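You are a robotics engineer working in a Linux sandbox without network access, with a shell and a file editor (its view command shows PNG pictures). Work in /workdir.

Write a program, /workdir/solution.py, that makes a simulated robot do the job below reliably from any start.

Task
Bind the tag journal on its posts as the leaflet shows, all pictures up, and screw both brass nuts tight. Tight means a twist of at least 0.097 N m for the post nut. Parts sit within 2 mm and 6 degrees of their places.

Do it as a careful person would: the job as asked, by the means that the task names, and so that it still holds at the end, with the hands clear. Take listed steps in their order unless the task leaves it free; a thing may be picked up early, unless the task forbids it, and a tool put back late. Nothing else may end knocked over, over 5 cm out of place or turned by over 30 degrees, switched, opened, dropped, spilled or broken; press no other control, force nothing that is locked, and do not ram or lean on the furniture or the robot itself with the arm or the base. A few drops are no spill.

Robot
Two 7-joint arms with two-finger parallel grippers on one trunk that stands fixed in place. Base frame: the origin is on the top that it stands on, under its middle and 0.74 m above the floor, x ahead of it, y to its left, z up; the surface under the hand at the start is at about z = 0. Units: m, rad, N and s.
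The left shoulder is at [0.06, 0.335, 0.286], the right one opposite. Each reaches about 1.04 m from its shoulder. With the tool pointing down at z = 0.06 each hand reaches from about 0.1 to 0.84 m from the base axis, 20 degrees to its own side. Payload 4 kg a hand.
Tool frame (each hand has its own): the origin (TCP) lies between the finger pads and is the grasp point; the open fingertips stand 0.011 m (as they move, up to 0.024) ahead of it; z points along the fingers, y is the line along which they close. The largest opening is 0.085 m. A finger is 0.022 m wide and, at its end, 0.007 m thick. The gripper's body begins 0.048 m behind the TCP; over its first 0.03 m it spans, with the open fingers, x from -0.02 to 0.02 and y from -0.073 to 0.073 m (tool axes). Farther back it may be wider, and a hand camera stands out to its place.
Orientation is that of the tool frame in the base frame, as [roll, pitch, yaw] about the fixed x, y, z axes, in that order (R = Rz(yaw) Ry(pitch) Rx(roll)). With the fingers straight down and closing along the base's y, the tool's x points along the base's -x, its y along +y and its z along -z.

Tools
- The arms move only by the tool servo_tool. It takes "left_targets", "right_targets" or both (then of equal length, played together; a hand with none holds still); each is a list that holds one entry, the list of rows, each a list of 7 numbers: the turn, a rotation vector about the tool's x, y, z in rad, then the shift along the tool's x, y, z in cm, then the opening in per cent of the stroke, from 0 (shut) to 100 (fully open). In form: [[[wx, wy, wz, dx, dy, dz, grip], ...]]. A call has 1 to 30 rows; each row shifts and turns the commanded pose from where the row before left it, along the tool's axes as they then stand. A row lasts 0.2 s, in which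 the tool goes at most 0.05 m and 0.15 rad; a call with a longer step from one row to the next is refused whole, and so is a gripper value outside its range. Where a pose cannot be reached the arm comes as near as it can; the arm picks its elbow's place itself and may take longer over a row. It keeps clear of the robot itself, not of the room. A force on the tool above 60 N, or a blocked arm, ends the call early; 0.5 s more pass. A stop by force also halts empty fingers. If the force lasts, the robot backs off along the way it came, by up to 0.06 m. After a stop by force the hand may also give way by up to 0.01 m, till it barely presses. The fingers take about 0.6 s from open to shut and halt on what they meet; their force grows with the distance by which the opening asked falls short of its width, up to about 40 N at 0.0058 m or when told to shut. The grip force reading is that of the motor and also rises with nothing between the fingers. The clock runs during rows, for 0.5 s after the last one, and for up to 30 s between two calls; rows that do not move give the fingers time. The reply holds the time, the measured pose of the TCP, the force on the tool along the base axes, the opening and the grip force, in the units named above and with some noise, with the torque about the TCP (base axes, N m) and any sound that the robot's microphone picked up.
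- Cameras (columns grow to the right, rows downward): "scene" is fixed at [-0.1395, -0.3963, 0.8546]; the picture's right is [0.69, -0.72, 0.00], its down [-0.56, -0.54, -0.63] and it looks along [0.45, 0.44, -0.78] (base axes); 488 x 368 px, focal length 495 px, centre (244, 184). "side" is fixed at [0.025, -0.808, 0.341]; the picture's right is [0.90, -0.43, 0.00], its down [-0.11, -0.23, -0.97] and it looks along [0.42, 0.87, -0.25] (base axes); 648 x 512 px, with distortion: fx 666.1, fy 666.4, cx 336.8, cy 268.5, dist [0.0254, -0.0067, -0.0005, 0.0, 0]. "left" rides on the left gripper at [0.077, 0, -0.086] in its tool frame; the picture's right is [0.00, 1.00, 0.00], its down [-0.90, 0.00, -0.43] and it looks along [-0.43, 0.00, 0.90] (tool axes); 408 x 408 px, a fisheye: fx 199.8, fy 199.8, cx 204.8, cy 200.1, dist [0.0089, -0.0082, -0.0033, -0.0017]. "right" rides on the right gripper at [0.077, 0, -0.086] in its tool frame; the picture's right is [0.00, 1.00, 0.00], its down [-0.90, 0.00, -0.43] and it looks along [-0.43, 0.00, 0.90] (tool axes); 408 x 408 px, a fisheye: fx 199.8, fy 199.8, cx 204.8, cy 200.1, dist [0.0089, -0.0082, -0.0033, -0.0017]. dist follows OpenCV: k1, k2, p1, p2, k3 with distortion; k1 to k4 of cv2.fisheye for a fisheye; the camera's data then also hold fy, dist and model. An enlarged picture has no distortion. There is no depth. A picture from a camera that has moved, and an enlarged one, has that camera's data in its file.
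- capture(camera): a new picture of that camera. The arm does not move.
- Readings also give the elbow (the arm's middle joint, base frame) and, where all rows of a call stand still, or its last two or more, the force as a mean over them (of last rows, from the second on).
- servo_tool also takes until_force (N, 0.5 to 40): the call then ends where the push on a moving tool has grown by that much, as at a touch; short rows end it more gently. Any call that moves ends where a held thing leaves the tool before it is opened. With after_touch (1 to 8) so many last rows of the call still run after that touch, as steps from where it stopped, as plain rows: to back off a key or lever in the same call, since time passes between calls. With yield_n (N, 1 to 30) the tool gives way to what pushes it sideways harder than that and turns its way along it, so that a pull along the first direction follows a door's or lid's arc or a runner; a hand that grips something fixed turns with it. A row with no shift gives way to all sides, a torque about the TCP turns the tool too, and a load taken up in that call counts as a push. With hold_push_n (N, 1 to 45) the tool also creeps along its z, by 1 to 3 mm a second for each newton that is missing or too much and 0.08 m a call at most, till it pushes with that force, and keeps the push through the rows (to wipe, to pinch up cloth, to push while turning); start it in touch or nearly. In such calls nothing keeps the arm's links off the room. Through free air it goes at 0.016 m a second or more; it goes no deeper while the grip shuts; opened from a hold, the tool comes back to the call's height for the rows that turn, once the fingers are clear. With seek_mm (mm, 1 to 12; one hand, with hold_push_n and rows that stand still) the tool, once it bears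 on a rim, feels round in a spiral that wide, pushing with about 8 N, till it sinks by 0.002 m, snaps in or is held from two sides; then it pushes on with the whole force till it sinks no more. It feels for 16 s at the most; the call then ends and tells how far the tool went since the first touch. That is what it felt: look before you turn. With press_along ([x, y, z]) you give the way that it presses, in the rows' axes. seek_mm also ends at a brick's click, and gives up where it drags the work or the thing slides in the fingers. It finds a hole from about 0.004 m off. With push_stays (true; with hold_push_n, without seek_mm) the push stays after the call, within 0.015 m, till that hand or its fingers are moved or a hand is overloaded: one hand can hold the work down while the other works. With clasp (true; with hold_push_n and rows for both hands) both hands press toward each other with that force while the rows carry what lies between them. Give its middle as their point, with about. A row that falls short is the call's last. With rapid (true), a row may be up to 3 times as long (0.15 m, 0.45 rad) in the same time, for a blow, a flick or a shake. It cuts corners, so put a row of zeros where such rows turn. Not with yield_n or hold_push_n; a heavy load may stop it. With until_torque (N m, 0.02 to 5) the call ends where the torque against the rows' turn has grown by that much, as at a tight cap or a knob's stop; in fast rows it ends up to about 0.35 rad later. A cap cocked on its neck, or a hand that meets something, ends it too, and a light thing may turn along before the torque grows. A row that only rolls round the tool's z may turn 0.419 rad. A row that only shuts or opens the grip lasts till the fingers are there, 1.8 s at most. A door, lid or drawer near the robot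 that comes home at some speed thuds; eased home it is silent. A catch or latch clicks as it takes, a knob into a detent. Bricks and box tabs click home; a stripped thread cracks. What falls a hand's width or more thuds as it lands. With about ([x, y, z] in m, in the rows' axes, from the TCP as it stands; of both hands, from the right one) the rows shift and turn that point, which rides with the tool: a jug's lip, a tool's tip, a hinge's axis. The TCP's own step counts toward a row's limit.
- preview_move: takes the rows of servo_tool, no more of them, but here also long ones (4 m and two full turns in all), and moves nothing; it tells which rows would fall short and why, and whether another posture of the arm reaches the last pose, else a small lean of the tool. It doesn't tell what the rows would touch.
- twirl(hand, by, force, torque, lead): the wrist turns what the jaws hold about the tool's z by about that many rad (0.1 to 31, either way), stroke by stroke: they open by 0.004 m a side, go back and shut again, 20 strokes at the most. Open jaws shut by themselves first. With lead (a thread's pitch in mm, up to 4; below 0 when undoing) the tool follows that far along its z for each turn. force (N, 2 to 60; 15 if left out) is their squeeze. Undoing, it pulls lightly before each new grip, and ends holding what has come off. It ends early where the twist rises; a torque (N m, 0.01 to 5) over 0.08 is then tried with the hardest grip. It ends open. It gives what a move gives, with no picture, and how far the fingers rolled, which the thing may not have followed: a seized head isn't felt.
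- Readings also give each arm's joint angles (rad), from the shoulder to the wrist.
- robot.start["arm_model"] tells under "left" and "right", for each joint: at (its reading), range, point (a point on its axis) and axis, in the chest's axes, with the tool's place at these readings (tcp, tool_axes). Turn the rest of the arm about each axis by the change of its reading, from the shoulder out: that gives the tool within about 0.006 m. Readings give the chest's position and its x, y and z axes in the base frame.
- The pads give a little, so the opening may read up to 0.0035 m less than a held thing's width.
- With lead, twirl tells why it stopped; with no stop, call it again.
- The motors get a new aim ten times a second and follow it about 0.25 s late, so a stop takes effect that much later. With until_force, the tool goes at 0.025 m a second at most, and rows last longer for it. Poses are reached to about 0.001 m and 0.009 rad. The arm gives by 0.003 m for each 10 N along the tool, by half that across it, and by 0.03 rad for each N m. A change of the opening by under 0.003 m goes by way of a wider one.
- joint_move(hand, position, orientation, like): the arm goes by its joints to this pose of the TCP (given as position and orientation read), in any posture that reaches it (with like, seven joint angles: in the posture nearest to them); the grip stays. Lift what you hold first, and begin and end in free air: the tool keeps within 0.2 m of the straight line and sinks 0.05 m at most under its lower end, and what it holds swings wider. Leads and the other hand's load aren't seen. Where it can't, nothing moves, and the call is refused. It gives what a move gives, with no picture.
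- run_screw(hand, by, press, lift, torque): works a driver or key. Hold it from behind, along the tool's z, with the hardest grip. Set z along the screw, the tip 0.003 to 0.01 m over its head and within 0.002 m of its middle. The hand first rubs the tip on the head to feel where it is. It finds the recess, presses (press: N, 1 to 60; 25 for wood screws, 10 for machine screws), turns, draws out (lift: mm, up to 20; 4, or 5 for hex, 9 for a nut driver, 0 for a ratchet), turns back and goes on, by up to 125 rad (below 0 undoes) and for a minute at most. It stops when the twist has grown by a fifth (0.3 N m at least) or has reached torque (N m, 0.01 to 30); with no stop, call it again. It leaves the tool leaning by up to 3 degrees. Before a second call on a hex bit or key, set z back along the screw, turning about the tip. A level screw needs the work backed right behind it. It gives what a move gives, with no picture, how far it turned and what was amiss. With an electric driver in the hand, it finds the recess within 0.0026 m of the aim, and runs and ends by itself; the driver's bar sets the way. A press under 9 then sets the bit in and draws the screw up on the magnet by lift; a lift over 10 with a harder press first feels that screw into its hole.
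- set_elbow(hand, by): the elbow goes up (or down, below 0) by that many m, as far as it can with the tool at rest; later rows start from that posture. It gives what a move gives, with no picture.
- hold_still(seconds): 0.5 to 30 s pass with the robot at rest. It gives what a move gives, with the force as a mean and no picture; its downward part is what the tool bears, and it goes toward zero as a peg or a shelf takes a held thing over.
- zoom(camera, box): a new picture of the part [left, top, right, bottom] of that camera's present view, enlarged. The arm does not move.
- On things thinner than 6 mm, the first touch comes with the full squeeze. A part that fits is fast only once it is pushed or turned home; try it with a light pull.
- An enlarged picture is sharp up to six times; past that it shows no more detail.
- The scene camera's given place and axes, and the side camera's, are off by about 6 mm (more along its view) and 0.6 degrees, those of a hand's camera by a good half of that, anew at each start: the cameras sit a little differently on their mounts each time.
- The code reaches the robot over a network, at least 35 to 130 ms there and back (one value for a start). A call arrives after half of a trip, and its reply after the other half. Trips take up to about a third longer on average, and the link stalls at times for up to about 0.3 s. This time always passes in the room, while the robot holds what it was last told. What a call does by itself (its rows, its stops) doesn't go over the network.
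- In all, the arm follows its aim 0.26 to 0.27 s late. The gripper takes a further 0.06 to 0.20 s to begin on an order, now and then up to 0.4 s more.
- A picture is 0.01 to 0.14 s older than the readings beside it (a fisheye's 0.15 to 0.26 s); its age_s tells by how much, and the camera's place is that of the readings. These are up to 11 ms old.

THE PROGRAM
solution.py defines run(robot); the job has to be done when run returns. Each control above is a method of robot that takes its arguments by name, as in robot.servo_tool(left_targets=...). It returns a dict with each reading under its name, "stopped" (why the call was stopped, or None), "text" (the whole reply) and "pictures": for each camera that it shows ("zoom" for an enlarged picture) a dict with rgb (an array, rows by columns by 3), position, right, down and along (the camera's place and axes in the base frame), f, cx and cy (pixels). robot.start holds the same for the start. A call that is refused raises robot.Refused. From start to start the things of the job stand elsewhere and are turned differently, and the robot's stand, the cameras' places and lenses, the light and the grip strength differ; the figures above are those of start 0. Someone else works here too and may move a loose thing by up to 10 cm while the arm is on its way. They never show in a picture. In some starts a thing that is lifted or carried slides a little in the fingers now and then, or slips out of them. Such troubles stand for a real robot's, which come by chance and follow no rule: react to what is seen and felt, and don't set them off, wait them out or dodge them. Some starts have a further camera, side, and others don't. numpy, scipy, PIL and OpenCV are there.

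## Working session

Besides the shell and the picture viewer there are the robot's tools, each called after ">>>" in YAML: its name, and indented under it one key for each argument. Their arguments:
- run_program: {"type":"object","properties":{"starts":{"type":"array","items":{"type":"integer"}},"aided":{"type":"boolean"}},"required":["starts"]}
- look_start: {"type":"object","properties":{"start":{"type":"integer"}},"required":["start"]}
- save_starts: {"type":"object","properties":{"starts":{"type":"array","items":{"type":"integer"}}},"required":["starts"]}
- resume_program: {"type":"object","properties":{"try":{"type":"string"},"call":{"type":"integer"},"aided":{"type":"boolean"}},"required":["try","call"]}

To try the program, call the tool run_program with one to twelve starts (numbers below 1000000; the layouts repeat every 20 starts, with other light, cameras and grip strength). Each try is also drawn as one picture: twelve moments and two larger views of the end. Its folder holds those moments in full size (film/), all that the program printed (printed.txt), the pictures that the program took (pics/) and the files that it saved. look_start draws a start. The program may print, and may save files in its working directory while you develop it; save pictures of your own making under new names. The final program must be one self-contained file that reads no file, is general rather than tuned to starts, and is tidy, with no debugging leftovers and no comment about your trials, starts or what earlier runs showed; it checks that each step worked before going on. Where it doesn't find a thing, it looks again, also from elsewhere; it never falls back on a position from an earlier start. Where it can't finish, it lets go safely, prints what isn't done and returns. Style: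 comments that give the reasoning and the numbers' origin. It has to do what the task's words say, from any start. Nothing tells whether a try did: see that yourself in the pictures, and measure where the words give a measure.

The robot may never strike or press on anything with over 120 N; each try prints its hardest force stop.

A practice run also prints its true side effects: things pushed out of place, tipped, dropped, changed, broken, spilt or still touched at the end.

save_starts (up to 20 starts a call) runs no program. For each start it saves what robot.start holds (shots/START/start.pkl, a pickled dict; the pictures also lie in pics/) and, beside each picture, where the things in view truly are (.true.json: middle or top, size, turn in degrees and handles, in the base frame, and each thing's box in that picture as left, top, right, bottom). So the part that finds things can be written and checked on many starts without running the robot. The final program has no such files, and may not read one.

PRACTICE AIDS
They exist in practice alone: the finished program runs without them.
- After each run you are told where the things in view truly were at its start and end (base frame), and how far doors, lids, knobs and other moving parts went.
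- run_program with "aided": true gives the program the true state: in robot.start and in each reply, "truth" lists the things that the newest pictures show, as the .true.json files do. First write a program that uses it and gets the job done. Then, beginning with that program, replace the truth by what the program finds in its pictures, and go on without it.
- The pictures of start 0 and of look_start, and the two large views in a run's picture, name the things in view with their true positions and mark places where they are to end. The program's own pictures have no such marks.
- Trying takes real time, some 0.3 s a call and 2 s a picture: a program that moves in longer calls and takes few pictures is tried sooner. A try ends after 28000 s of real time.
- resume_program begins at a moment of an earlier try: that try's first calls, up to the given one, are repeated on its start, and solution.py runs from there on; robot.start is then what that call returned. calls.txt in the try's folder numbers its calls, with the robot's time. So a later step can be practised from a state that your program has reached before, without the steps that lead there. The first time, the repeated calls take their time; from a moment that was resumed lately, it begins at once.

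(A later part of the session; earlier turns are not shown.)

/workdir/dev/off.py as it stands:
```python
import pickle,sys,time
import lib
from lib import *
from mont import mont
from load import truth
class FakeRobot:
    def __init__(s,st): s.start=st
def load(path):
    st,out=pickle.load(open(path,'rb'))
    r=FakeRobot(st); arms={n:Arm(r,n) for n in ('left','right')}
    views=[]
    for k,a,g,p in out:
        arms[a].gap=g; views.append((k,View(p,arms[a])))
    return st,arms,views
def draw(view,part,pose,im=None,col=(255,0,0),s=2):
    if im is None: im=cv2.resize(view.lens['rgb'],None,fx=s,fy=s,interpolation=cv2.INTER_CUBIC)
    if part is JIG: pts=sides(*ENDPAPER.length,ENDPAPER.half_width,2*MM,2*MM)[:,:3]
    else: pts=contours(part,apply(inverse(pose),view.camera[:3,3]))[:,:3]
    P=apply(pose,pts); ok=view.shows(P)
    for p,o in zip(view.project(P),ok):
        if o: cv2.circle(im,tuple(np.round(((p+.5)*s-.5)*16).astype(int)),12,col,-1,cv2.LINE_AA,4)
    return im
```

>>> run_program:
  starts: [61,63,65,66,67,69,70,72,73,76,77,78]

```text
start 61: the program ran to its end; ended at 1402 s after 423 calls; force stops 0; side effects: none; picture: runs/031_start61/film.png
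truly, at the start (base frame, m): page block middle [0.22, 0.302, 0.019], turned -89.0 degrees; spacer strip middle [0.22, -0.068, 0.018], turned -90.0 degrees; page block middle [0.342, 0.448, 0.019], turned -89.0 degrees; spacer strip middle [0.22, -0.114, 0.018], turned -90.0 degrees; page block middle [0.218, 0.446, 0.019], turned -89.0 degrees; spacer strip middle [0.22, -0.16, 0.018], turned -90.0 degrees; page block middle [0.344, 0.304, 0.019], turned -89.0 degrees; spacer strip middle [0.22, -0.206, 0.018], turned -90.0 degrees; front cover middle [0.342, -0.115, 0.018], turned -90.0 degrees; leather strip middle [0.22, -0.252, 0.018], turned -90.0 degrees; post nut middle [0.139, -0.038, 0.007], turned 65.0 degrees; post nut middle [0.391, -0.269, 0.015], turned -173.0 degrees; leaflet middle [0.535, 0.108, 0.133], turned -89.0 degrees; spacer board middle [0.28, -0.16, 0.008], turned -90.0 degrees; page board middle [0.281, 0.375, 0.008], turned -89.0 degrees; back cover middle [0.245, 0.095, 0.048], turned -90.0 degrees
truly, at the end (base frame, m): page block middle [0.247, 0.091, 0.032], turned -91.0 degrees; spacer strip middle [0.248, 0.141, 0.048], turned -91.0 degrees; page block middle [0.247, 0.091, 0.039], turned -91.0 degrees; spacer strip middle [0.248, 0.141, 0.034], turned -91.0 degrees; page block middle [0.247, 0.091, 0.046], turned -91.0 degrees; spacer strip middle [0.248, 0.141, 0.041], turned -91.0 degrees; page block middle [0.246, 0.091, 0.053], turned -91.0 degrees; spacer strip middle [0.248, 0.141, 0.055], turned -91.0 degrees; front cover middle [0.246, 0.095, 0.058], turned -92.0 degrees; leather strip middle [0.248, 0.141, 0.061], turned -92.0 degrees; post nut middle [0.229, 0.141, 0.069], turned 159.0 degrees; post nut middle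 [0.266, 0.141, 0.069], turned -24.0 degrees; page board middle [0.281, 0.375, 0.008], turned -89.0 degrees; fabric ink pot middle [0.6, -0.665, 0.028], turned -100.0 degrees
The journal is bound and both nuts are tight.

start 63: the program ran to its end; ended at 1571 s after 462 calls; force stops 0; side effects: none; picture: runs/031_start63/film.png
truly, at the start (base frame, m): page block middle [0.221, 0.406, 0.019], turned -88.0 degrees; spacer strip middle [0.218, 0.044, 0.018], turned -93.0 degrees; page block middle [0.339, 0.555, 0.019], turned -88.0 degrees; spacer strip middle [0.216, -0.002, 0.018], turned -93.0 degrees; page block middle [0.215, 0.55, 0.019], turned -88.0 degrees; spacer strip middle [0.214, -0.048, 0.018], turned -93.0 degrees; page block middle [0.345, 0.411, 0.019], turned -88.0 degrees; spacer strip middle [0.212, -0.094, 0.018], turned -93.0 degrees; front cover middle [0.338, -0.009, 0.018], turned -93.0 degrees; leather strip middle [0.21, -0.14, 0.018], turned -93.0 degrees; post nut middle [0.412, 0.251, 0.007], turned -124.0 degrees; post nut middle [0.327, -0.227, 0.01], turned -11.0 degrees; spacer board middle [0.274, -0.051, 0.008], turned -93.0 degrees; back cover middle [0.245, 0.195, 0.048], turned -90.0 degrees; binding jig middle [0.245, 0.195, 0.014], turned -90.0 degrees; leaflet middle [0.553, 0.306, 0.133], turned -91.0 degrees
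truly, at the end (base frame, m): page block middle [0.249, 0.19, 0.032], turned -91.0 degrees; spacer strip middle [0.25, 0.239, 0.055], turned -91.0 degrees; page block middle [0.249, 0.19, 0.039], turned -91.0 degrees; spacer strip middle [0.25, 0.239, 0.034], turned -91.0 degrees; page block middle [0.249, 0.19, 0.046], turned -91.0 degrees; spacer strip middle [0.25, 0.239, 0.041], turned -91.0 degrees; page block middle [0.249, 0.19, 0.053], turned -91.0 degrees; spacer strip middle [0.25, 0.239, 0.048], turned -91.0 degrees; front cover middle [0.249, 0.193, 0.058], turned -91.0 degrees; leather strip middle [0.25, 0.239, 0.061], turned -91.0 degrees; post nut middle [0.268, 0.239, 0.069], turned -155.0 degrees; post nut middle [0.231, 0.24, 0.069], turned 109.0 degrees; page board middle [0.28, 0.481, 0.008], turned -88.0 degrees; leaflet middle [0.553, 0.306, 0.133], turned -91.0 degrees; fabric ink pot middle [0.6, -0.565, 0.028], turned -100.0 degrees; printing block middle [0.58, -0.675, 0.013], turned -82.0 degrees
The journal is bound and both nuts are tight.

start 65: the program did not end by itself; ended at 272 s after 105 calls; force stops 0; side effects: none; picture: runs/031_start65/film.png
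truly, at the start (base frame, m): page block middle [0.262, 0.275, 0.019], turned -91.0 degrees; spacer strip middle [0.27, -0.068, 0.018], turned -90.0 degrees; page block middle [0.389, 0.417, 0.019], turned -91.0 degrees; spacer strip middle [0.27, -0.114, 0.018], turned -90.0 degrees; page block middle [0.265, 0.419, 0.019], turned -91.0 degrees; spacer strip middle [0.27, -0.16, 0.018], turned -90.0 degrees; page block middle [0.386, 0.273, 0.019], turned -91.0 degrees; spacer strip middle [0.27, -0.206, 0.018], turned -90.0 degrees; front cover middle [0.392, -0.115, 0.018], turned -90.0 degrees; leather strip middle [0.27, -0.252, 0.018], turned -90.0 degrees; post nut middle [0.192, -0.258, 0.007], turned -97.0 degrees; post nut middle [0.359, -0.247, 0.015], turned 157.0 degrees; leaflet middle [0.596, 0.163, 0.133], turned -90.0 degrees; page board middle [0.326, 0.347, 0.008], turned -91.0 degrees; spacer board middle [0.33, -0.16, 0.008], turned -90.0 degrees; back cover middle [0.295, 0.095, 0.048], turned -90.0 degrees
truly, at the end (base frame, m): page block middle [0.294, 0.091, 0.032], turned -90.0 degrees; spacer strip middle [0.27, -0.068, 0.018], turned -90.0 degrees; page block middle [0.389, 0.417, 0.019], turned -91.0 degrees; spacer strip middle [0.295, 0.141, 0.035], turned -90.0 degrees; page block middle [0.265, 0.419, 0.019], turned -91.0 degrees; spacer strip middle [0.27, -0.16, 0.018], turned -90.0 degrees; page block middle [0.386, 0.273, 0.019], turned -91.0 degrees; spacer strip middle [0.27, -0.206, 0.018], turned -90.0 degrees; front cover middle [0.392, -0.115, 0.018], turned -90.0 degrees; leather strip middle [0.27, -0.252, 0.018], turned -90.0 degrees; post nut middle [0.192, -0.258, 0.007], turned -97.0 degrees; post nut middle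 [0.359, -0.247, 0.015], turned 157.0 degrees; page board middle [0.326, 0.347, 0.008], turned -91.0 degrees; leaflet middle [0.596, 0.163, 0.133], turned -90.0 degrees; back cover middle [0.295, 0.095, 0.048], turned -90.0 degrees; binding jig middle [0.295, 0.095, 0.014], turned -90.0 degrees

start 66: the program ran to its end; ended at 1417 s after 427 calls; force stops 0; side effects: none; picture: runs/031_start66/film.png
truly, at the start (base frame, m): page block middle [0.266, 0.291, 0.019], turned -89.0 degrees; spacer strip middle [0.271, -0.074, 0.018], turned -91.0 degrees; page block middle [0.389, 0.436, 0.019], turned -89.0 degrees; spacer strip middle [0.271, -0.12, 0.018], turned -91.0 degrees; page block middle [0.265, 0.435, 0.019], turned -89.0 degrees; spacer strip middle [0.27, -0.166, 0.018], turned -91.0 degrees; page block middle [0.39, 0.292, 0.019], turned -89.0 degrees; spacer strip middle [0.27, -0.212, 0.018], turned -91.0 degrees; front cover middle [0.393, -0.122, 0.018], turned -91.0 degrees; leather strip middle [0.269, -0.258, 0.018], turned -91.0 degrees; post nut middle [0.202, 0.12, 0.007], turned 62.0 degrees; post nut middle [0.213, -0.284, 0.015], turned -179.0 degrees; back cover middle [0.295, 0.095, 0.048], turned -90.0 degrees; page board middle [0.328, 0.364, 0.008], turned -89.0 degrees; leaflet middle [0.601, 0.113, 0.133], turned -91.0 degrees; binding jig middle [0.295, 0.095, 0.014], turned -90.0 degrees
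truly, at the end (base frame, m): page block middle [0.297, 0.091, 0.032], turned -89.0 degrees; spacer strip middle [0.297, 0.141, 0.034], turned -89.0 degrees; page block middle [0.297, 0.091, 0.039], turned -90.0 degrees; spacer strip middle [0.297, 0.141, 0.041], turned -90.0 degrees; page block middle [0.296, 0.091, 0.046], turned -90.0 degrees; spacer strip middle [0.297, 0.141, 0.048], turned -90.0 degrees; page block middle [0.297, 0.091, 0.053], turned -90.0 degrees; spacer strip middle [0.297, 0.141, 0.055], turned -90.0 degrees; front cover middle [0.296, 0.095, 0.058], turned -91.0 degrees; leather strip middle [0.297, 0.141, 0.061], turned -91.0 degrees; post nut middle [0.278, 0.141, 0.069], turned -135.0 degrees; post nut middle [0.315, 0.141, 0.069], turned -58.0 degrees; page board middle [0.328, 0.364, 0.008], turned -89.0 degrees
The journal is bound and both nuts are tight.

start 67: the program ran to its end; ended at 1395 s after 419 calls; force stops 0; side effects: none; picture: runs/031_start67/film.png
truly, at the start (base frame, m): page block middle [0.222, 0.261, 0.019], turned -90.0 degrees; spacer strip middle [0.217, -0.044, 0.018], turned -91.0 degrees; page block middle [0.346, 0.404, 0.019], turned -90.0 degrees; spacer strip middle [0.216, -0.09, 0.018], turned -91.0 degrees; page block middle [0.223, 0.405, 0.019], turned -90.0 degrees; spacer strip middle [0.216, -0.136, 0.018], turned -91.0 degrees; page block middle [0.346, 0.26, 0.019], turned -90.0 degrees; spacer strip middle [0.215, -0.182, 0.018], turned -91.0 degrees; front cover middle [0.338, -0.092, 0.018], turned -91.0 degrees; leather strip middle [0.215, -0.228, 0.018], turned -91.0 degrees; post nut middle [0.136, 0.036, 0.007], turned 117.0 degrees; post nut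 middle [0.389, -0.035, 0.015], turned 90.0 degrees; leaflet middle [0.554, 0.126, 0.133], turned -91.0 degrees; page board middle [0.284, 0.333, 0.008], turned -90.0 degrees; back cover middle [0.245, 0.095, 0.048], turned -90.0 degrees; spacer board middle [0.276, -0.137, 0.008], turned -91.0 degrees
truly, at the end (base frame, m): page block middle [0.244, 0.093, 0.032], turned -88.0 degrees; spacer strip middle [0.243, 0.143, 0.055], turned -89.0 degrees; page block middle [0.244, 0.093, 0.039], turned -88.0 degrees; spacer strip middle [0.243, 0.143, 0.034], turned -88.0 degrees; page block middle [0.244, 0.093, 0.046], turned -89.0 degrees; spacer strip middle [0.243, 0.143, 0.048], turned -89.0 degrees; page block middle [0.244, 0.093, 0.053], turned -89.0 degrees; spacer strip middle [0.243, 0.143, 0.041], turned -88.0 degrees; front cover middle [0.244, 0.097, 0.058], turned -89.0 degrees; leather strip middle [0.243, 0.143, 0.061], turned -89.0 degrees; post nut middle [0.225, 0.142, 0.069], turned -167.0 degrees; post nut middle [0.262, 0.143, 0.069], turned 162.0 degrees; page board middle [0.284, 0.333, 0.008], turned -90.0 degrees; fabric ink pot middle [0.6, -0.665, 0.028], turned -100.0 degrees
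The journal is bound and both nuts are tight.

start 69: the program ran to its end; ended at 1418 s after 420 calls; force stops 0; side effects: none; picture: runs/031_start69/film.png
truly, at the start (base frame, m): page block middle [0.222, 0.188, 0.019], turned -86.0 degrees; spacer strip middle [0.225, -0.169, 0.018], turned -93.0 degrees; page block middle [0.336, 0.34, 0.019], turned -86.0 degrees; spacer strip middle [0.223, -0.215, 0.018], turned -93.0 degrees; page block middle [0.213, 0.332, 0.019], turned -86.0 degrees; spacer strip middle [0.221, -0.261, 0.018], turned -93.0 degrees; page block middle [0.346, 0.196, 0.019], turned -86.0 degrees; spacer strip middle [0.219, -0.307, 0.018], turned -93.0 degrees; front cover middle [0.345, -0.221, 0.018], turned -93.0 degrees; leather strip middle [0.217, -0.352, 0.018], turned -93.0 degrees; post nut middle [0.406, 0.011, 0.007], turned 58.0 degrees; post nut middle [0.396, -0.297, 0.015], turned 50.0 degrees; leaflet middle [0.537, -0.077, 0.133], turned -90.0 degrees; page board middle [0.279, 0.265, 0.008], turned -86.0 degrees; back cover middle [0.245, -0.005, 0.048], turned -90.0 degrees; spacer board middle [0.281, -0.263, 0.008], turned -93.0 degrees
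truly, at the end (base frame, m): page block middle [0.245, -0.009, 0.032], turned -90.0 degrees; spacer strip middle [0.245, 0.04, 0.034], turned -90.0 degrees; page block middle [0.245, -0.009, 0.039], turned -90.0 degrees; spacer strip middle [0.245, 0.04, 0.041], turned -90.0 degrees; page block middle [0.245, -0.009, 0.046], turned -90.0 degrees; spacer strip middle [0.245, 0.04, 0.048], turned -90.0 degrees; page block middle [0.244, -0.009, 0.053], turned -91.0 degrees; spacer strip middle [0.245, 0.04, 0.055], turned -91.0 degrees; front cover middle [0.244, -0.006, 0.058], turned -91.0 degrees; leather strip middle [0.245, 0.041, 0.061], turned -90.0 degrees; post nut middle [0.264, 0.04, 0.069], turned -83.0 degrees; post nut middle [0.227, 0.04, 0.069], turned -178.0 degrees; spacer board middle [0.281, -0.263, 0.008], turned -93.0 degrees; page board middle [0.279, 0.265, 0.008], turned -86.0 degrees
The journal is bound and both nuts are tight.

start 70: the program ran to its end; ended at 1433 s after 427 calls; force stops 0; side effects: none; picture: runs/031_start70/film.png
truly, at the start (base frame, m): page block middle [0.217, 0.247, 0.019], turned -85.0 degrees; spacer strip middle [0.22, -0.118, 0.018], turned -90.0 degrees; page block middle [0.329, 0.401, 0.019], turned -85.0 degrees; spacer strip middle [0.22, -0.164, 0.018], turned -90.0 degrees; page block middle [0.205, 0.391, 0.019], turned -85.0 degrees; spacer strip middle [0.22, -0.21, 0.018], turned -90.0 degrees; page block middle [0.341, 0.257, 0.019], turned -85.0 degrees; spacer strip middle [0.22, -0.256, 0.018], turned -90.0 degrees; front cover middle [0.342, -0.165, 0.018], turned -90.0 degrees; leather strip middle [0.22, -0.302, 0.018], turned -90.0 degrees; post nut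 middle [0.123, -0.222, 0.007], turned 148.0 degrees; post nut middle [0.204, -0.065, 0.007], turned -18.0 degrees; leaflet middle [0.548, 0.003, 0.133], turned -92.0 degrees; spacer board middle [0.28, -0.21, 0.008], turned -90.0 degrees; back cover middle [0.245, 0.045, 0.048], turned -90.0 degrees; page board middle [0.273, 0.325, 0.008], turned -85.0 degrees
truly, at the end (base frame, m): page block middle [0.246, 0.041, 0.032], turned -92.0 degrees; spacer strip middle [0.248, 0.091, 0.034], turned -92.0 degrees; page block middle [0.246, 0.042, 0.039], turned -92.0 degrees; spacer strip middle [0.248, 0.091, 0.041], turned -92.0 degrees; page block middle [0.246, 0.042, 0.046], turned -92.0 degrees; spacer strip middle [0.248, 0.091, 0.048], turned -91.0 degrees; page block middle [0.247, 0.041, 0.053], turned -91.0 degrees; spacer strip middle [0.248, 0.091, 0.055], turned -92.0 degrees; front cover middle [0.247, 0.045, 0.058], turned -92.0 degrees; leather strip middle [0.248, 0.091, 0.061], turned -92.0 degrees; post nut middle [0.229, 0.091, 0.069], turned -168.0 degrees; post nut middle [0.266, 0.09, 0.069], turned 114.0 degrees; page board middle [0.273, 0.325, 0.008], turned -85.0 degrees; spacer board middle [0.28, -0.21, 0.008], turned -90.0 degrees; fabric ink pot middle [0.6, -0.715, 0.028], turned -100.0 degrees
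The journal is bound and both nuts are tight.

start 72: the program did not end by itself; ended at 196 s after 80 calls; force stops 0; side effects: none; picture: runs/031_start72/film.png
truly, at the start (base frame, m): page block middle [0.268, 0.227, 0.019], turned -91.0 degrees; spacer strip middle [0.27, -0.118, 0.018], turned -90.0 degrees; page block middle [0.395, 0.368, 0.019], turned -91.0 degrees; spacer strip middle [0.27, -0.164, 0.018], turned -90.0 degrees; page block middle [0.271, 0.371, 0.019], turned -91.0 degrees; spacer strip middle [0.27, -0.21, 0.018], turned -90.0 degrees; page block middle [0.392, 0.224, 0.019], turned -91.0 degrees; spacer strip middle [0.27, -0.256, 0.018], turned -90.0 degrees; front cover middle [0.392, -0.165, 0.018], turned -90.0 degrees; leather strip middle [0.27, -0.302, 0.018], turned -90.0 degrees; post nut middle [0.452, -0.004, 0.007], turned 170.0 degrees; post nut middle [0.458, -0.102, 0.015], turned 162.0 degrees; leaflet middle [0.596, 0.01, 0.133], turned -92.0 degrees; spacer board middle [0.33, -0.21, 0.008], turned -90.0 degrees; page board middle [0.331, 0.298, 0.008], turned -91.0 degrees; back cover middle [0.295, 0.045, 0.048], turned -90.0 degrees
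truly, at the end (base frame, m): page block middle [0.294, 0.041, 0.032], turned -90.0 degrees; spacer strip middle [0.27, -0.118, 0.018], turned -90.0 degrees; page block middle [0.395, 0.368, 0.019], turned -91.0 degrees; spacer strip middle [0.27, -0.164, 0.018], turned -90.0 degrees; page block middle [0.271, 0.371, 0.019], turned -91.0 degrees; spacer strip middle [0.27, -0.21, 0.018], turned -90.0 degrees; page block middle [0.392, 0.224, 0.019], turned -91.0 degrees; spacer strip middle [0.27, -0.256, 0.018], turned -90.0 degrees; front cover middle [0.392, -0.165, 0.018], turned -90.0 degrees; leather strip middle [0.27, -0.302, 0.018], turned -90.0 degrees; post nut middle [0.452, -0.004, 0.007], turned 170.0 degrees; post nut middle [0.458, -0.102, 0.015], turned 162.0 degrees; spacer board middle [0.33, -0.21, 0.008], turned -90.0 degrees; back cover middle [0.295, 0.044, 0.048], turned -90.0 degrees; binding jig middle [0.295, 0.045, 0.014], turned -90.0 degrees; leaflet middle [0.596, 0.01, 0.133], turned -92.0 degrees

start 73: the program ran to its end; ended at 1437 s after 429 calls; force stops 0; side effects: none; picture: runs/031_start73/film.png
truly, at the start (base frame, m): page block middle [0.269, 0.263, 0.019], turned -91.0 degrees; spacer strip middle [0.27, -0.068, 0.018], turned -90.0 degrees; page block middle [0.396, 0.405, 0.019], turned -91.0 degrees; spacer strip middle [0.27, -0.114, 0.018], turned -90.0 degrees; page block middle [0.272, 0.407, 0.019], turned -91.0 degrees; spacer strip middle [0.27, -0.16, 0.018], turned -90.0 degrees; page block middle [0.393, 0.261, 0.019], turned -91.0 degrees; spacer strip middle [0.27, -0.206, 0.018], turned -90.0 degrees; front cover middle [0.392, -0.115, 0.018], turned -90.0 degrees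; leather strip middle [0.27, -0.252, 0.018], turned -90.0 degrees; post nut middle [0.388, 0.03, 0.007], turned 77.0 degrees; post nut middle [0.205, -0.248, 0.015], turned -110.0 degrees; page board middle [0.332, 0.334, 0.008], turned -91.0 degrees; spacer board middle [0.33, -0.16, 0.008], turned -90.0 degrees; leaflet middle [0.595, 0.078, 0.133], turned -85.0 degrees; back cover middle [0.295, 0.095, 0.048], turned -90.0 degrees
truly, at the end (base frame, m): page block middle [0.296, 0.091, 0.032], turned -91.0 degrees; spacer strip middle [0.297, 0.141, 0.041], turned -92.0 degrees; page block middle [0.296, 0.091, 0.039], turned -92.0 degrees; spacer strip middle [0.297, 0.141, 0.034], turned -91.0 degrees; page block middle [0.296, 0.092, 0.046], turned -91.0 degrees; spacer strip middle [0.297, 0.141, 0.048], turned -91.0 degrees; page block middle [0.296, 0.091, 0.053], turned -91.0 degrees; spacer strip middle [0.297, 0.141, 0.055], turned -91.0 degrees; front cover middle [0.296, 0.095, 0.058], turned -91.0 degrees; leather strip middle [0.297, 0.141, 0.061], turned -92.0 degrees; post nut middle [0.278, 0.141, 0.069], turned 58.0 degrees; post nut middle [0.315, 0.14, 0.069], turned 22.0 degrees; page board middle [0.332, 0.334, 0.008], turned -91.0 degrees
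The journal is bound and both nuts are tight.

start 76: the program ran to its end; ended at 1362 s after 408 calls; force stops 0; side effects: none; picture: runs/031_start76/film.png
truly, at the start (base frame, m): page block middle [0.261, 0.348, 0.019], turned -93.0 degrees; spacer strip middle [0.269, -0.01, 0.018], turned -89.0 degrees; page block middle [0.393, 0.484, 0.019], turned -93.0 degrees; spacer strip middle [0.269, -0.056, 0.018], turned -89.0 degrees; page block middle [0.27, 0.491, 0.019], turned -93.0 degrees; spacer strip middle [0.27, -0.102, 0.018], turned -89.0 degrees; page block middle [0.385, 0.34, 0.019], turned -93.0 degrees; spacer strip middle [0.271, -0.148, 0.018], turned -89.0 degrees; front cover middle [0.391, -0.055, 0.018], turned -89.0 degrees; leather strip middle [0.272, -0.194, 0.018], turned -89.0 degrees; post nut middle [0.198, 0.172, 0.007], turned 172.0 degrees; post nut middle [0.329, -0.057, 0.015], turned 55.0 degrees; page board middle [0.327, 0.416, 0.008], turned -93.0 degrees; leaflet middle [0.615, 0.15, 0.133], turned -90.0 degrees; spacer board middle [0.33, -0.101, 0.008], turned -89.0 degrees; back cover middle [0.295, 0.145, 0.048], turned -90.0 degrees
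truly, at the end (base frame, m): page block middle [0.296, 0.14, 0.032], turned -90.0 degrees; spacer strip middle [0.296, 0.19, 0.055], turned -90.0 degrees; page block middle [0.296, 0.141, 0.039], turned -90.0 degrees; spacer strip middle [0.296, 0.19, 0.048], turned -90.0 degrees; page block middle [0.296, 0.141, 0.046], turned -90.0 degrees; spacer strip middle [0.296, 0.19, 0.034], turned -90.0 degrees; page block middle [0.296, 0.141, 0.053], turned -90.0 degrees; spacer strip middle [0.296, 0.19, 0.041], turned -90.0 degrees; front cover middle [0.296, 0.144, 0.058], turned -90.0 degrees; leather strip middle [0.296, 0.19, 0.061], turned -90.0 degrees; post nut middle [0.277, 0.19, 0.069], turned -79.0 degrees; post nut middle [0.314, 0.19, 0.069], turned 121.0 degrees; page board middle [0.327, 0.416, 0.008], turned -93.0 degrees; fabric ink pot middle [0.65, -0.615, 0.028], turned -100.0 degrees
The journal is bound and both nuts are tight.

start 77: the program ran to its end; ended at 1426 s after 437 calls; force stops 0; side effects: none; picture: runs/031_start77/film.png
truly, at the start (base frame, m): page block middle [0.272, 0.168, 0.019], turned -86.0 degrees; spacer strip middle [0.27, -0.168, 0.018], turned -90.0 degrees; page block middle [0.387, 0.319, 0.019], turned -86.0 degrees; spacer strip middle [0.27, -0.214, 0.018], turned -90.0 degrees; page block middle [0.263, 0.311, 0.019], turned -86.0 degrees; spacer strip middle [0.27, -0.26, 0.018], turned -90.0 degrees; page block middle [0.396, 0.175, 0.019], turned -86.0 degrees; spacer strip middle [0.27, -0.306, 0.018], turned -90.0 degrees; front cover middle [0.392, -0.215, 0.018], turned -90.0 degrees; leather strip middle [0.27, -0.352, 0.018], turned -90.0 degrees; post nut middle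 [0.499, -0.27, 0.007], turned 109.0 degrees; post nut middle [0.453, 0.032, 0.007], turned -119.0 degrees; back cover middle [0.295, -0.005, 0.048], turned -90.0 degrees; binding jig middle [0.295, -0.005, 0.014], turned -90.0 degrees; leaflet middle [0.613, 0.017, 0.133], turned -90.0 degrees; spacer board middle [0.33, -0.26, 0.008], turned -90.0 degrees
truly, at the end (base frame, m): page block middle [0.298, -0.008, 0.032], turned -91.0 degrees; spacer strip middle [0.299, 0.042, 0.034], turned -91.0 degrees; page block middle [0.298, -0.008, 0.039], turned -91.0 degrees; spacer strip middle [0.299, 0.042, 0.048], turned -91.0 degrees; page block middle [0.298, -0.007, 0.046], turned -91.0 degrees; spacer strip middle [0.299, 0.042, 0.041], turned -91.0 degrees; page block middle [0.298, -0.007, 0.053], turned -91.0 degrees; spacer strip middle [0.299, 0.042, 0.055], turned -91.0 degrees; front cover middle [0.298, -0.004, 0.058], turned -91.0 degrees; leather strip middle [0.299, 0.042, 0.061], turned -91.0 degrees; post nut middle [0.28, 0.042, 0.069], turned -120.0 degrees; post nut middle [0.317, 0.042, 0.069], turned -60.0 degrees; spacer board middle [0.33, -0.26, 0.008], turned -90.0 degrees; page board middle [0.329, 0.244, 0.008], turned -86.0 degrees
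The journal is bound and both nuts are tight.

start 78: the program ran to its end; ended at 1444 s after 434 calls; force stops 0; side effects: none; picture: runs/031_start78/film.png
truly, at the start (base frame, m): page block middle [0.268, 0.278, 0.019], turned -90.0 degrees; spacer strip middle [0.27, -0.068, 0.018], turned -90.0 degrees; page block middle [0.392, 0.422, 0.019], turned -90.0 degrees; spacer strip middle [0.27, -0.114, 0.018], turned -90.0 degrees; page block middle [0.268, 0.422, 0.019], turned -90.0 degrees; spacer strip middle [0.27, -0.16, 0.018], turned -90.0 degrees; page block middle [0.392, 0.278, 0.019], turned -90.0 degrees; spacer strip middle [0.27, -0.206, 0.018], turned -90.0 degrees; front cover middle [0.392, -0.115, 0.018], turned -90.0 degrees; leather strip middle [0.27, -0.252, 0.018], turned -90.0 degrees; post nut middle [0.305, -0.015, 0.007], turned -59.0 degrees; post nut middle [0.143, -0.062, 0.007], turned -48.0 degrees; leaflet middle [0.605, -0.012, 0.133], turned -87.0 degrees; spacer board middle [0.33, -0.16, 0.008], turned -90.0 degrees; page board middle [0.33, 0.35, 0.008], turned -90.0 degrees; back cover middle [0.295, 0.095, 0.048], turned -90.0 degrees
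truly, at the end (base frame, m): page block middle [0.296, 0.09, 0.032], turned -91.0 degrees; spacer strip middle [0.297, 0.14, 0.048], turned -91.0 degrees; page block middle [0.296, 0.09, 0.039], turned -91.0 degrees; spacer strip middle [0.296, 0.14, 0.041], turned -91.0 degrees; page block middle [0.296, 0.09, 0.046], turned -91.0 degrees; spacer strip middle [0.296, 0.14, 0.034], turned -91.0 degrees; page block middle [0.296, 0.09, 0.053], turned -91.0 degrees; spacer strip middle [0.297, 0.14, 0.055], turned -91.0 degrees; front cover middle [0.296, 0.094, 0.058], turned -91.0 degrees; leather strip middle [0.296, 0.14, 0.061], turned -90.0 degrees; post nut middle [0.278, 0.14, 0.069], turned 74.0 degrees; post nut middle [0.315, 0.139, 0.069], turned 73.0 degrees; page board middle [0.33, 0.35, 0.008], turned -90.0 degrees
The journal is bound and both nuts are tight.
```

```bash
cd /workdir/runs; for s in 65 72; do echo == $s; ls -la --time-style=full-iso 031_start$s; cat 031_start$s/printed.txt; tail -5 031_start$s/calls.txt | cut -c1-250; tail -8 031_start$s/debug.txt | cut -c1-220; ls -la --time-style=full-iso 031_start$s/pics | tail -4; done; for d in 031_*; do echo $d $(stat -c '%y' $d/solution.py $d/printed.txt | cut -c12-19); done; df -h /workdir; free -m
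```

```text
== 65
total 1416
drwxr-xr-x  4 agent agent    4096 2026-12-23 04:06:17.302848316 +0000 .
drwxr-xr-x 78 agent agent    4096 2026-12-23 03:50:26.650813571 +0000 ..
-rw-r--r--  1 agent agent    2029 1970-01-01 00:00:00.000000000 +0000 calls.txt
-rw-r--r--  1 agent agent    3351 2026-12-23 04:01:19.298121212 +0000 debug.txt
drwxr-xr-x  2 agent agent    4096 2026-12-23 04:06:17.286848316 +0000 film
-rw-r--r--  1 agent agent 1342898 1970-01-01 00:00:00.000000000 +0000 film.png
drwxr-xr-x  2 agent agent    4096 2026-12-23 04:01:22.774837552 +0000 pics
-rw-r--r--  1 agent agent       0 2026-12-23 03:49:57.190812494 +0000 printed.txt
-rw-r--r--  1 agent agent   78454 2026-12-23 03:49:56.633811582 +0000 solution.py
101 249.7 s zoom
102 268.6 s servo_tool
103 269.1 s zoom
104 272.1 s servo_tool
105 272.3 s zoom
  fit#35+1 left spacer q=0.97 [295.3, 142.2, 81.8] rpy [0.1, 0.1, 89.7] | d [0.1, 0.5, -0.1] rpy [0.0, 0.0, -0.2]
    left [('until_force', 3)] stop=24 (left hand): TOUCH at [296.7, 140.8, 56.5] aim-err [1.0, -0.7, 0.0] goal [295.8, 141.4, 53.2] F [ 0.  -0.1  0.3] gap 0.0142
    gap asked 0.0242 got 0.024 F [-0.08  0.3   0.09] at [296.7, 140.8, 56.4] aim-err [1.0, -0.7, -0.1]
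  fit#36+1 left spacer q=0.56 [296.6, 140.3, 35.5] rpy [-0.0, -0.0, -90.1] | d [1.4, 1.4, 0.5] rpy [-0.0, -0.0, -0.0]
  fit#37+1 left spacer q=0.55 [296.2, 140.3, 35.2] rpy [-0.0, -0.0, -90.1] | d [1.4, 1.0, 0.2] rpy [-0.0, -0.0, -0.0]
  fit#38+1 left pink p q=0.98 [295.4, 140.6, 32.1] rpy [-0.0, 0.0, -90.2] | d [1.1, 0.2, 0.0] rpy [-0.0, 0.0, -0.1]
-- yellow page block False 202.7
  fit#39+1 left yellow q=0.99 [390.8, 466.2, 19.0] rpy [0.1, -0.1, -91.3] | d [1.9, 0.9, -0.0] rpy [0.1, -0.1, -1.3]
-rw-r--r-- 1 agent agent    196 1970-01-01 00:00:00.000000000 +0000 130_zoom.json
-rw-r--r-- 1 agent agent 188782 1970-01-01 00:00:00.000000000 +0000 130_zoom.png
-rw-r--r-- 1 agent agent    198 1970-01-01 00:00:00.000000000 +0000 132_zoom.json
-rw-r--r-- 1 agent agent 190177 1970-01-01 00:00:00.000000000 +0000 132_zoom.png
== 72
total 1460
drwxr-xr-x  4 agent agent    4096 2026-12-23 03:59:50.306834172 +0000 .
drwxr-xr-x 78 agent agent    4096 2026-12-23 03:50:26.650813571 +0000 ..
-rw-r--r--  1 agent agent    1514 1970-01-01 00:00:00.000000000 +0000 calls.txt
-rw-r--r--  1 agent agent    2157 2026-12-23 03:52:43.666818579 +0000 debug.txt
drwxr-xr-x  2 agent agent    4096 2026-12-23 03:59:49.678834149 +0000 film
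-rw-r--r--  1 agent agent 1387191 1970-01-01 00:00:00.000000000 +0000 film.png
drwxr-xr-x  2 agent agent    4096 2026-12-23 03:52:53.494083271 +0000 pics
-rw-r--r--  1 agent agent       0 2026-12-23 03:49:33.893014598 +0000 printed.txt
-rw-r--r--  1 agent agent   78454 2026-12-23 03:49:33.350538710 +0000 solution.py
76 187.3 s servo_tool
77 187.4 s zoom
78 187.7 s zoom
79 196.2 s servo_tool
80 196.3 s zoom
  fit#29+1 right pink p q=0.99 [295.4, 90.7, 84.0] rpy [-0.2, -0.3, -89.0] | d [-0.2, 0.5, 0.7] rpy [0.0, -0.4, 1.0]
    right [('until_force', 3)] stop=11 (right hand): TOUCH at [293.6, 84.4, 77.8] aim-err [-0.6, -0.9, 0.0] goal [294.2, 85.3, 45.7] F [ 0.4 -1.   1.2] gap 0.0544
    wiggle [0.0, -1.8, 0.0] -> [294.9, 85.3, 76.9] F [-0.7 -0.2  0. ]
    right [('until_force', 3)] stop=16 (right hand): TOUCH at [293.9, 84.6, 50.3] aim-err [-0.3, -0.7, 0.0] goal [294.2, 85.3, 45.7] F [ 0.9  0.1 -0.1] gap 0.0544
    gap asked 0.0644 got 0.0647 F [ 0.   -0.24  0.1 ] at [293.9, 84.6, 50.3] aim-err [-0.3, -0.7, 0.0]
  fit#30+1 right pink p q=0.94 [294.5, 90.2, 33.8] rpy [0.0, 0.0, -90.2] | d [0.5, -0.3, 0.2] rpy [0.0, 0.0, -0.2]
  fit#31+1 right pink p q=0.94 [294.4, 90.1, 33.8] rpy [0.0, 0.0, -90.2] | d [0.6, -0.5, 0.2] rpy [0.0, 0.0, -0.2]
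-- spacer strip False 187.3
-rw-r--r-- 1 agent agent    200 1970-01-01 00:00:00.000000000 +0000 099_zoom.json
-rw-r--r-- 1 agent agent 189967 1970-01-01 00:00:00.000000000 +0000 099_zoom.png
-rw-r--r-- 1 agent agent    199 1970-01-01 00:00:00.000000000 +0000 102_zoom.json
-rw-r--r-- 1 agent agent 166240 1970-01-01 00:00:00.000000000 +0000 102_zoom.png
031_start61 03:49:34 04:47:03
031_start63 03:50:25 05:01:25
031_start65 03:49:56 03:49:57
031_start66 03:50:22 04:49:08
031_start67 03:50:24 04:46:38
031_start69 03:49:33 04:49:23
031_start70 03:49:54 04:47:51
031_start72 03:49:33 03:49:33
031_start73 03:49:56 04:48:48
031_start76 03:49:33 04:43:42
031_start77 03:49:56 04:49:50
031_start78 03:50:26 04:51:18
Filesystem      Size  Used Avail Use% Mounted on
/dev/vda        252G  5.5G   76G   7% /
               total        used        free      shared  buff/cache   available
Mem:            3987         380        3551          13         282        3606
Swap:              0           0           0
```

```bash
cd /workdir/runs; for d in 031_*; do echo $d wiggles $(grep -c wiggle $d/debug.txt) surveys $(grep -c ^survey $d/debug.txt) lowq $(grep -E "fit#.*q=0\.[0-4]|NO COLOUR" $d/debug.txt | wc -l) calib $(grep ^calibrate $d/debug.txt | awk '{print $3,$4}') grip $(grep picked $d/debug.txt | awk '{print $NF}' | sort -n | sed -n '1p;$p'); done; grep -E "fit#.*q=0\.[0-4]|NO COLOUR" 031_*/debug.txt | cut -c1-190; grep -h twirl 031_start6[13]/debug.txt | cut -c1-230
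```

```text
031_start61 wiggles 11 surveys 2 lowq 0 calib 7 0.98 7 0.99 grip 37.1 38.3
031_start63 wiggles 31 surveys 2 lowq 0 calib 7 0.97 4 1.0 grip 21.1 22.4
031_start65 wiggles 1 surveys 1 lowq 0 calib 7 0.98 7 0.99 grip 27.2 27.7
031_start66 wiggles 12 surveys 2 lowq 0 calib 7 0.98 7 0.96 grip 29.4 30.2
031_start67 wiggles 7 surveys 2 lowq 0 calib 7 0.98 6 1.0 grip 29.4 30.1
031_start69 wiggles 7 surveys 2 lowq 0 calib 7 0.98 7 0.99 grip 28.2 29.4
031_start70 wiggles 7 surveys 2 lowq 0 calib 7 0.96 7 0.98 grip 22.4 23.4
031_start72 wiggles 1 surveys 1 lowq 0 calib 7 0.96 7 0.95 grip 25.0 25.0
031_start73 wiggles 12 surveys 2 lowq 0 calib 7 0.98 7 0.99 grip 20.4 21.1
031_start76 wiggles 9 surveys 2 lowq 0 calib 7 0.98 7 0.99 grip 39.2 40.6
031_start77 wiggles 17 surveys 2 lowq 0 calib 7 0.97 7 0.97 grip 43.2 44.2
031_start78 wiggles 19 surveys 2 lowq 1 calib 7 0.93 7 0.96 grip 42.9 44.4
031_start78/debug.txt:  fit#30+1 right pink p q=0.37 [296.2, 146.2, 86.3] rpy [0.5, 4.1, -91.0] | d [-5.6, 0.4, 2.9] rpy [0.7, 4.2, -0.7]
    twirl 31 0.11 -> False [268.7, 141.7, 93.0] |fingers rolled: 15.882|strokes: 6
    twirl 31 0.11 -> False [267.0, 141.4, 92.3] |fingers rolled: 15.882|strokes: 6
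    twirl 31 0.11 -> True [268.3, 140.3, 92.8] |fingers rolled: 2.182|strokes: 3|stopped: the twist at the wrist rose to the torque asked for
    twirl 1.0 0.135 -> True [269.2, 140.4, 92.9] |fingers rolled: 0.035|strokes: 2|stopped: the twist at the wrist rose to the torque asked for
    twirl 31 0.11 -> False [229.0, 141.8, 92.3] |fingers rolled: 16.755|strokes: 6
    twirl 31 0.11 -> False [228.7, 141.9, 90.9] |fingers rolled: 16.755|strokes: 6
    twirl 31 0.11 -> True [227.9, 141.7, 90.0] |fingers rolled: 0.942|strokes: 2|stopped: the twist at the wrist rose to the torque asked for
    twirl 1.0 0.135 -> True [227.9, 141.9, 89.9] |fingers rolled: 0.192|strokes: 2|stopped: the twist at the wrist rose to the torque asked for
    twirl 31 0.11 -> True [264.4, 141.2, 88.9] |fingers rolled: 0.035|strokes: 2|stopped: the twist at the wrist rose to the torque asked for
    twirl 1.0 0.135 -> True [264.5, 141.4, 88.8] |fingers rolled: 0.035|strokes: 2|stopped: the twist at the wrist rose to the torque asked for
    twirl 31 0.11 -> False [267.0, 239.2, 92.2] |fingers rolled: 15.533|strokes: 6
    twirl 31 0.11 -> False [268.1, 239.9, 92.2] |fingers rolled: 15.533|strokes: 6
    twirl 31 0.11 -> True [267.8, 239.1, 89.9] |fingers rolled: 3.543|strokes: 5|stopped: the twist at the wrist rose to the torque asked for
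    twirl 1.0 0.135 -> True [268.1, 238.7, 89.8] |fingers rolled: 0.035|strokes: 2|stopped: the twist at the wrist rose to the torque asked for
    twirl 31 0.11 -> False [230.2, 241.5, 93.8] |fingers rolled: 15.533|strokes: 6
    twirl 31 0.11 -> False [231.4, 240.6, 91.6] |fingers rolled: 15.533|strokes: 6
    twirl 31 0.11 -> True [231.1, 240.1, 91.3] |fingers rolled: 3.176|strokes: 4|stopped: the twist at the wrist rose to the torque asked for
    twirl 1.0 0.135 -> False [231.1, 240.6, 90.8] |fingers rolled: 0.995|strokes: 2
    twirl 31 0.11 -> True [268.0, 238.7, 91.1] |fingers rolled: 0.035|strokes: 2|stopped: the twist at the wrist rose to the torque asked for
    twirl 1.0 0.135 -> True [267.8, 239.0, 90.9] |fingers rolled: 0.035|strokes: 2|stopped: the twist at the wrist rose to the torque asked for
```

```bash
cd /workdir/dev; cat v.py | head -50; cat o19.py | head -40
```

```text
import sys
from off import *
def log(run):
    st,L=pickle.load(open(f'/workdir/runs/{run}/log.pkl','rb'))
    r=FakeRobot(st); arms={n:Arm(r,n) for n in ('left','right')}
    for e in L:
        a=Arm(r,e['arm']); a.gap=e['gap']; a.mount=e['mount']; a.white=e['white']; e['view']=View(e['lens'],a)
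    return st,L
PARTS={p.name:p for p in STEPS+[ENDPAPER]}
def nut_overlay(v,pose):
    im=cv2.resize(v.lens['rgb'],None,fx=2,fy=2,interpolation=cv2.INTER_CUBIC)
    for p in v.project(apply(pose,NUT_RINGS[::4])): cv2.circle(im,tuple(np.round(((p+.5)*2-.5)*16).astype(int)),24,(0,255,255),-1,cv2.LINE_AA,4)
    return im
if __name__=='__main__':
    st,L=log(sys.argv[1]); ims=[]
    for k in map(int,sys.argv[2:]):
        e=L[k]; v=e['view']
        im=draw(v,PARTS[e['part']],e['pose'],s=2) if e['kind']=='locate' else nut_overlay(v,e['pose']) if e['kind']=='nut' else v.lens['rgb']
        s=520/max(im.shape[:2]); ims.append(cv2.resize(im,None,fx=s,fy=s,interpolation=cv2.INTER_AREA))
    W=3 if len(ims)>4 else 2
    rows=[]
    for i in range(0,len(ims),W):
        row=np.zeros((max(m.shape[0] for m in ims[i:i+W]),520*W,3),np.uint8)
        for j,m in enumerate(ims[i:i+W]): row[:m.shape[0],520*j:520*j+m.shape[1]]=m
        rows.append(row)
    cv2.imwrite('v1.png',np.vstack(rows)[...,::-1])
from v import *
from nuttruth import NUTS
def bench_of(run):
    st,L=log(run); b=Bench(FakeRobot(st))
    for arm in b.arms:
        e=[e for e in L if e['kind']=='calib' and e['arm']==arm.name][-1]; arm.mount=e['mount']; arm.jig=e['pose']
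        if arm.jig[1,0]>0: arm.jig=arm.jig@frame(2*JIG.middle,turn('z',np.pi))
        arm.lane=(.2,apply(arm.jig,JIG.middle)[0]+.12)
    b.jig=b.arms[0].jig; b.views=[e['view'] for e in L if e['kind']=='tile'][-10:]
    for v in b.views: v.arm.lane=b.arms[0].lane
    b.find_leaflet(); return b,L
if __name__=='__main__':
    b,L=bench_of('027_start15')
    print(b.jig[:3,3], yaw_of(b.jig))
    g=np.array([.160,-.345,.019])
    for o in nut_grips(b,g,b.arms)[:8]: print(round(o[0],2),o[1].name,round(o[2],2),o[3],b.clearance(raised(at_nut(g,o[2],o[3])),NUT_GAP))
```

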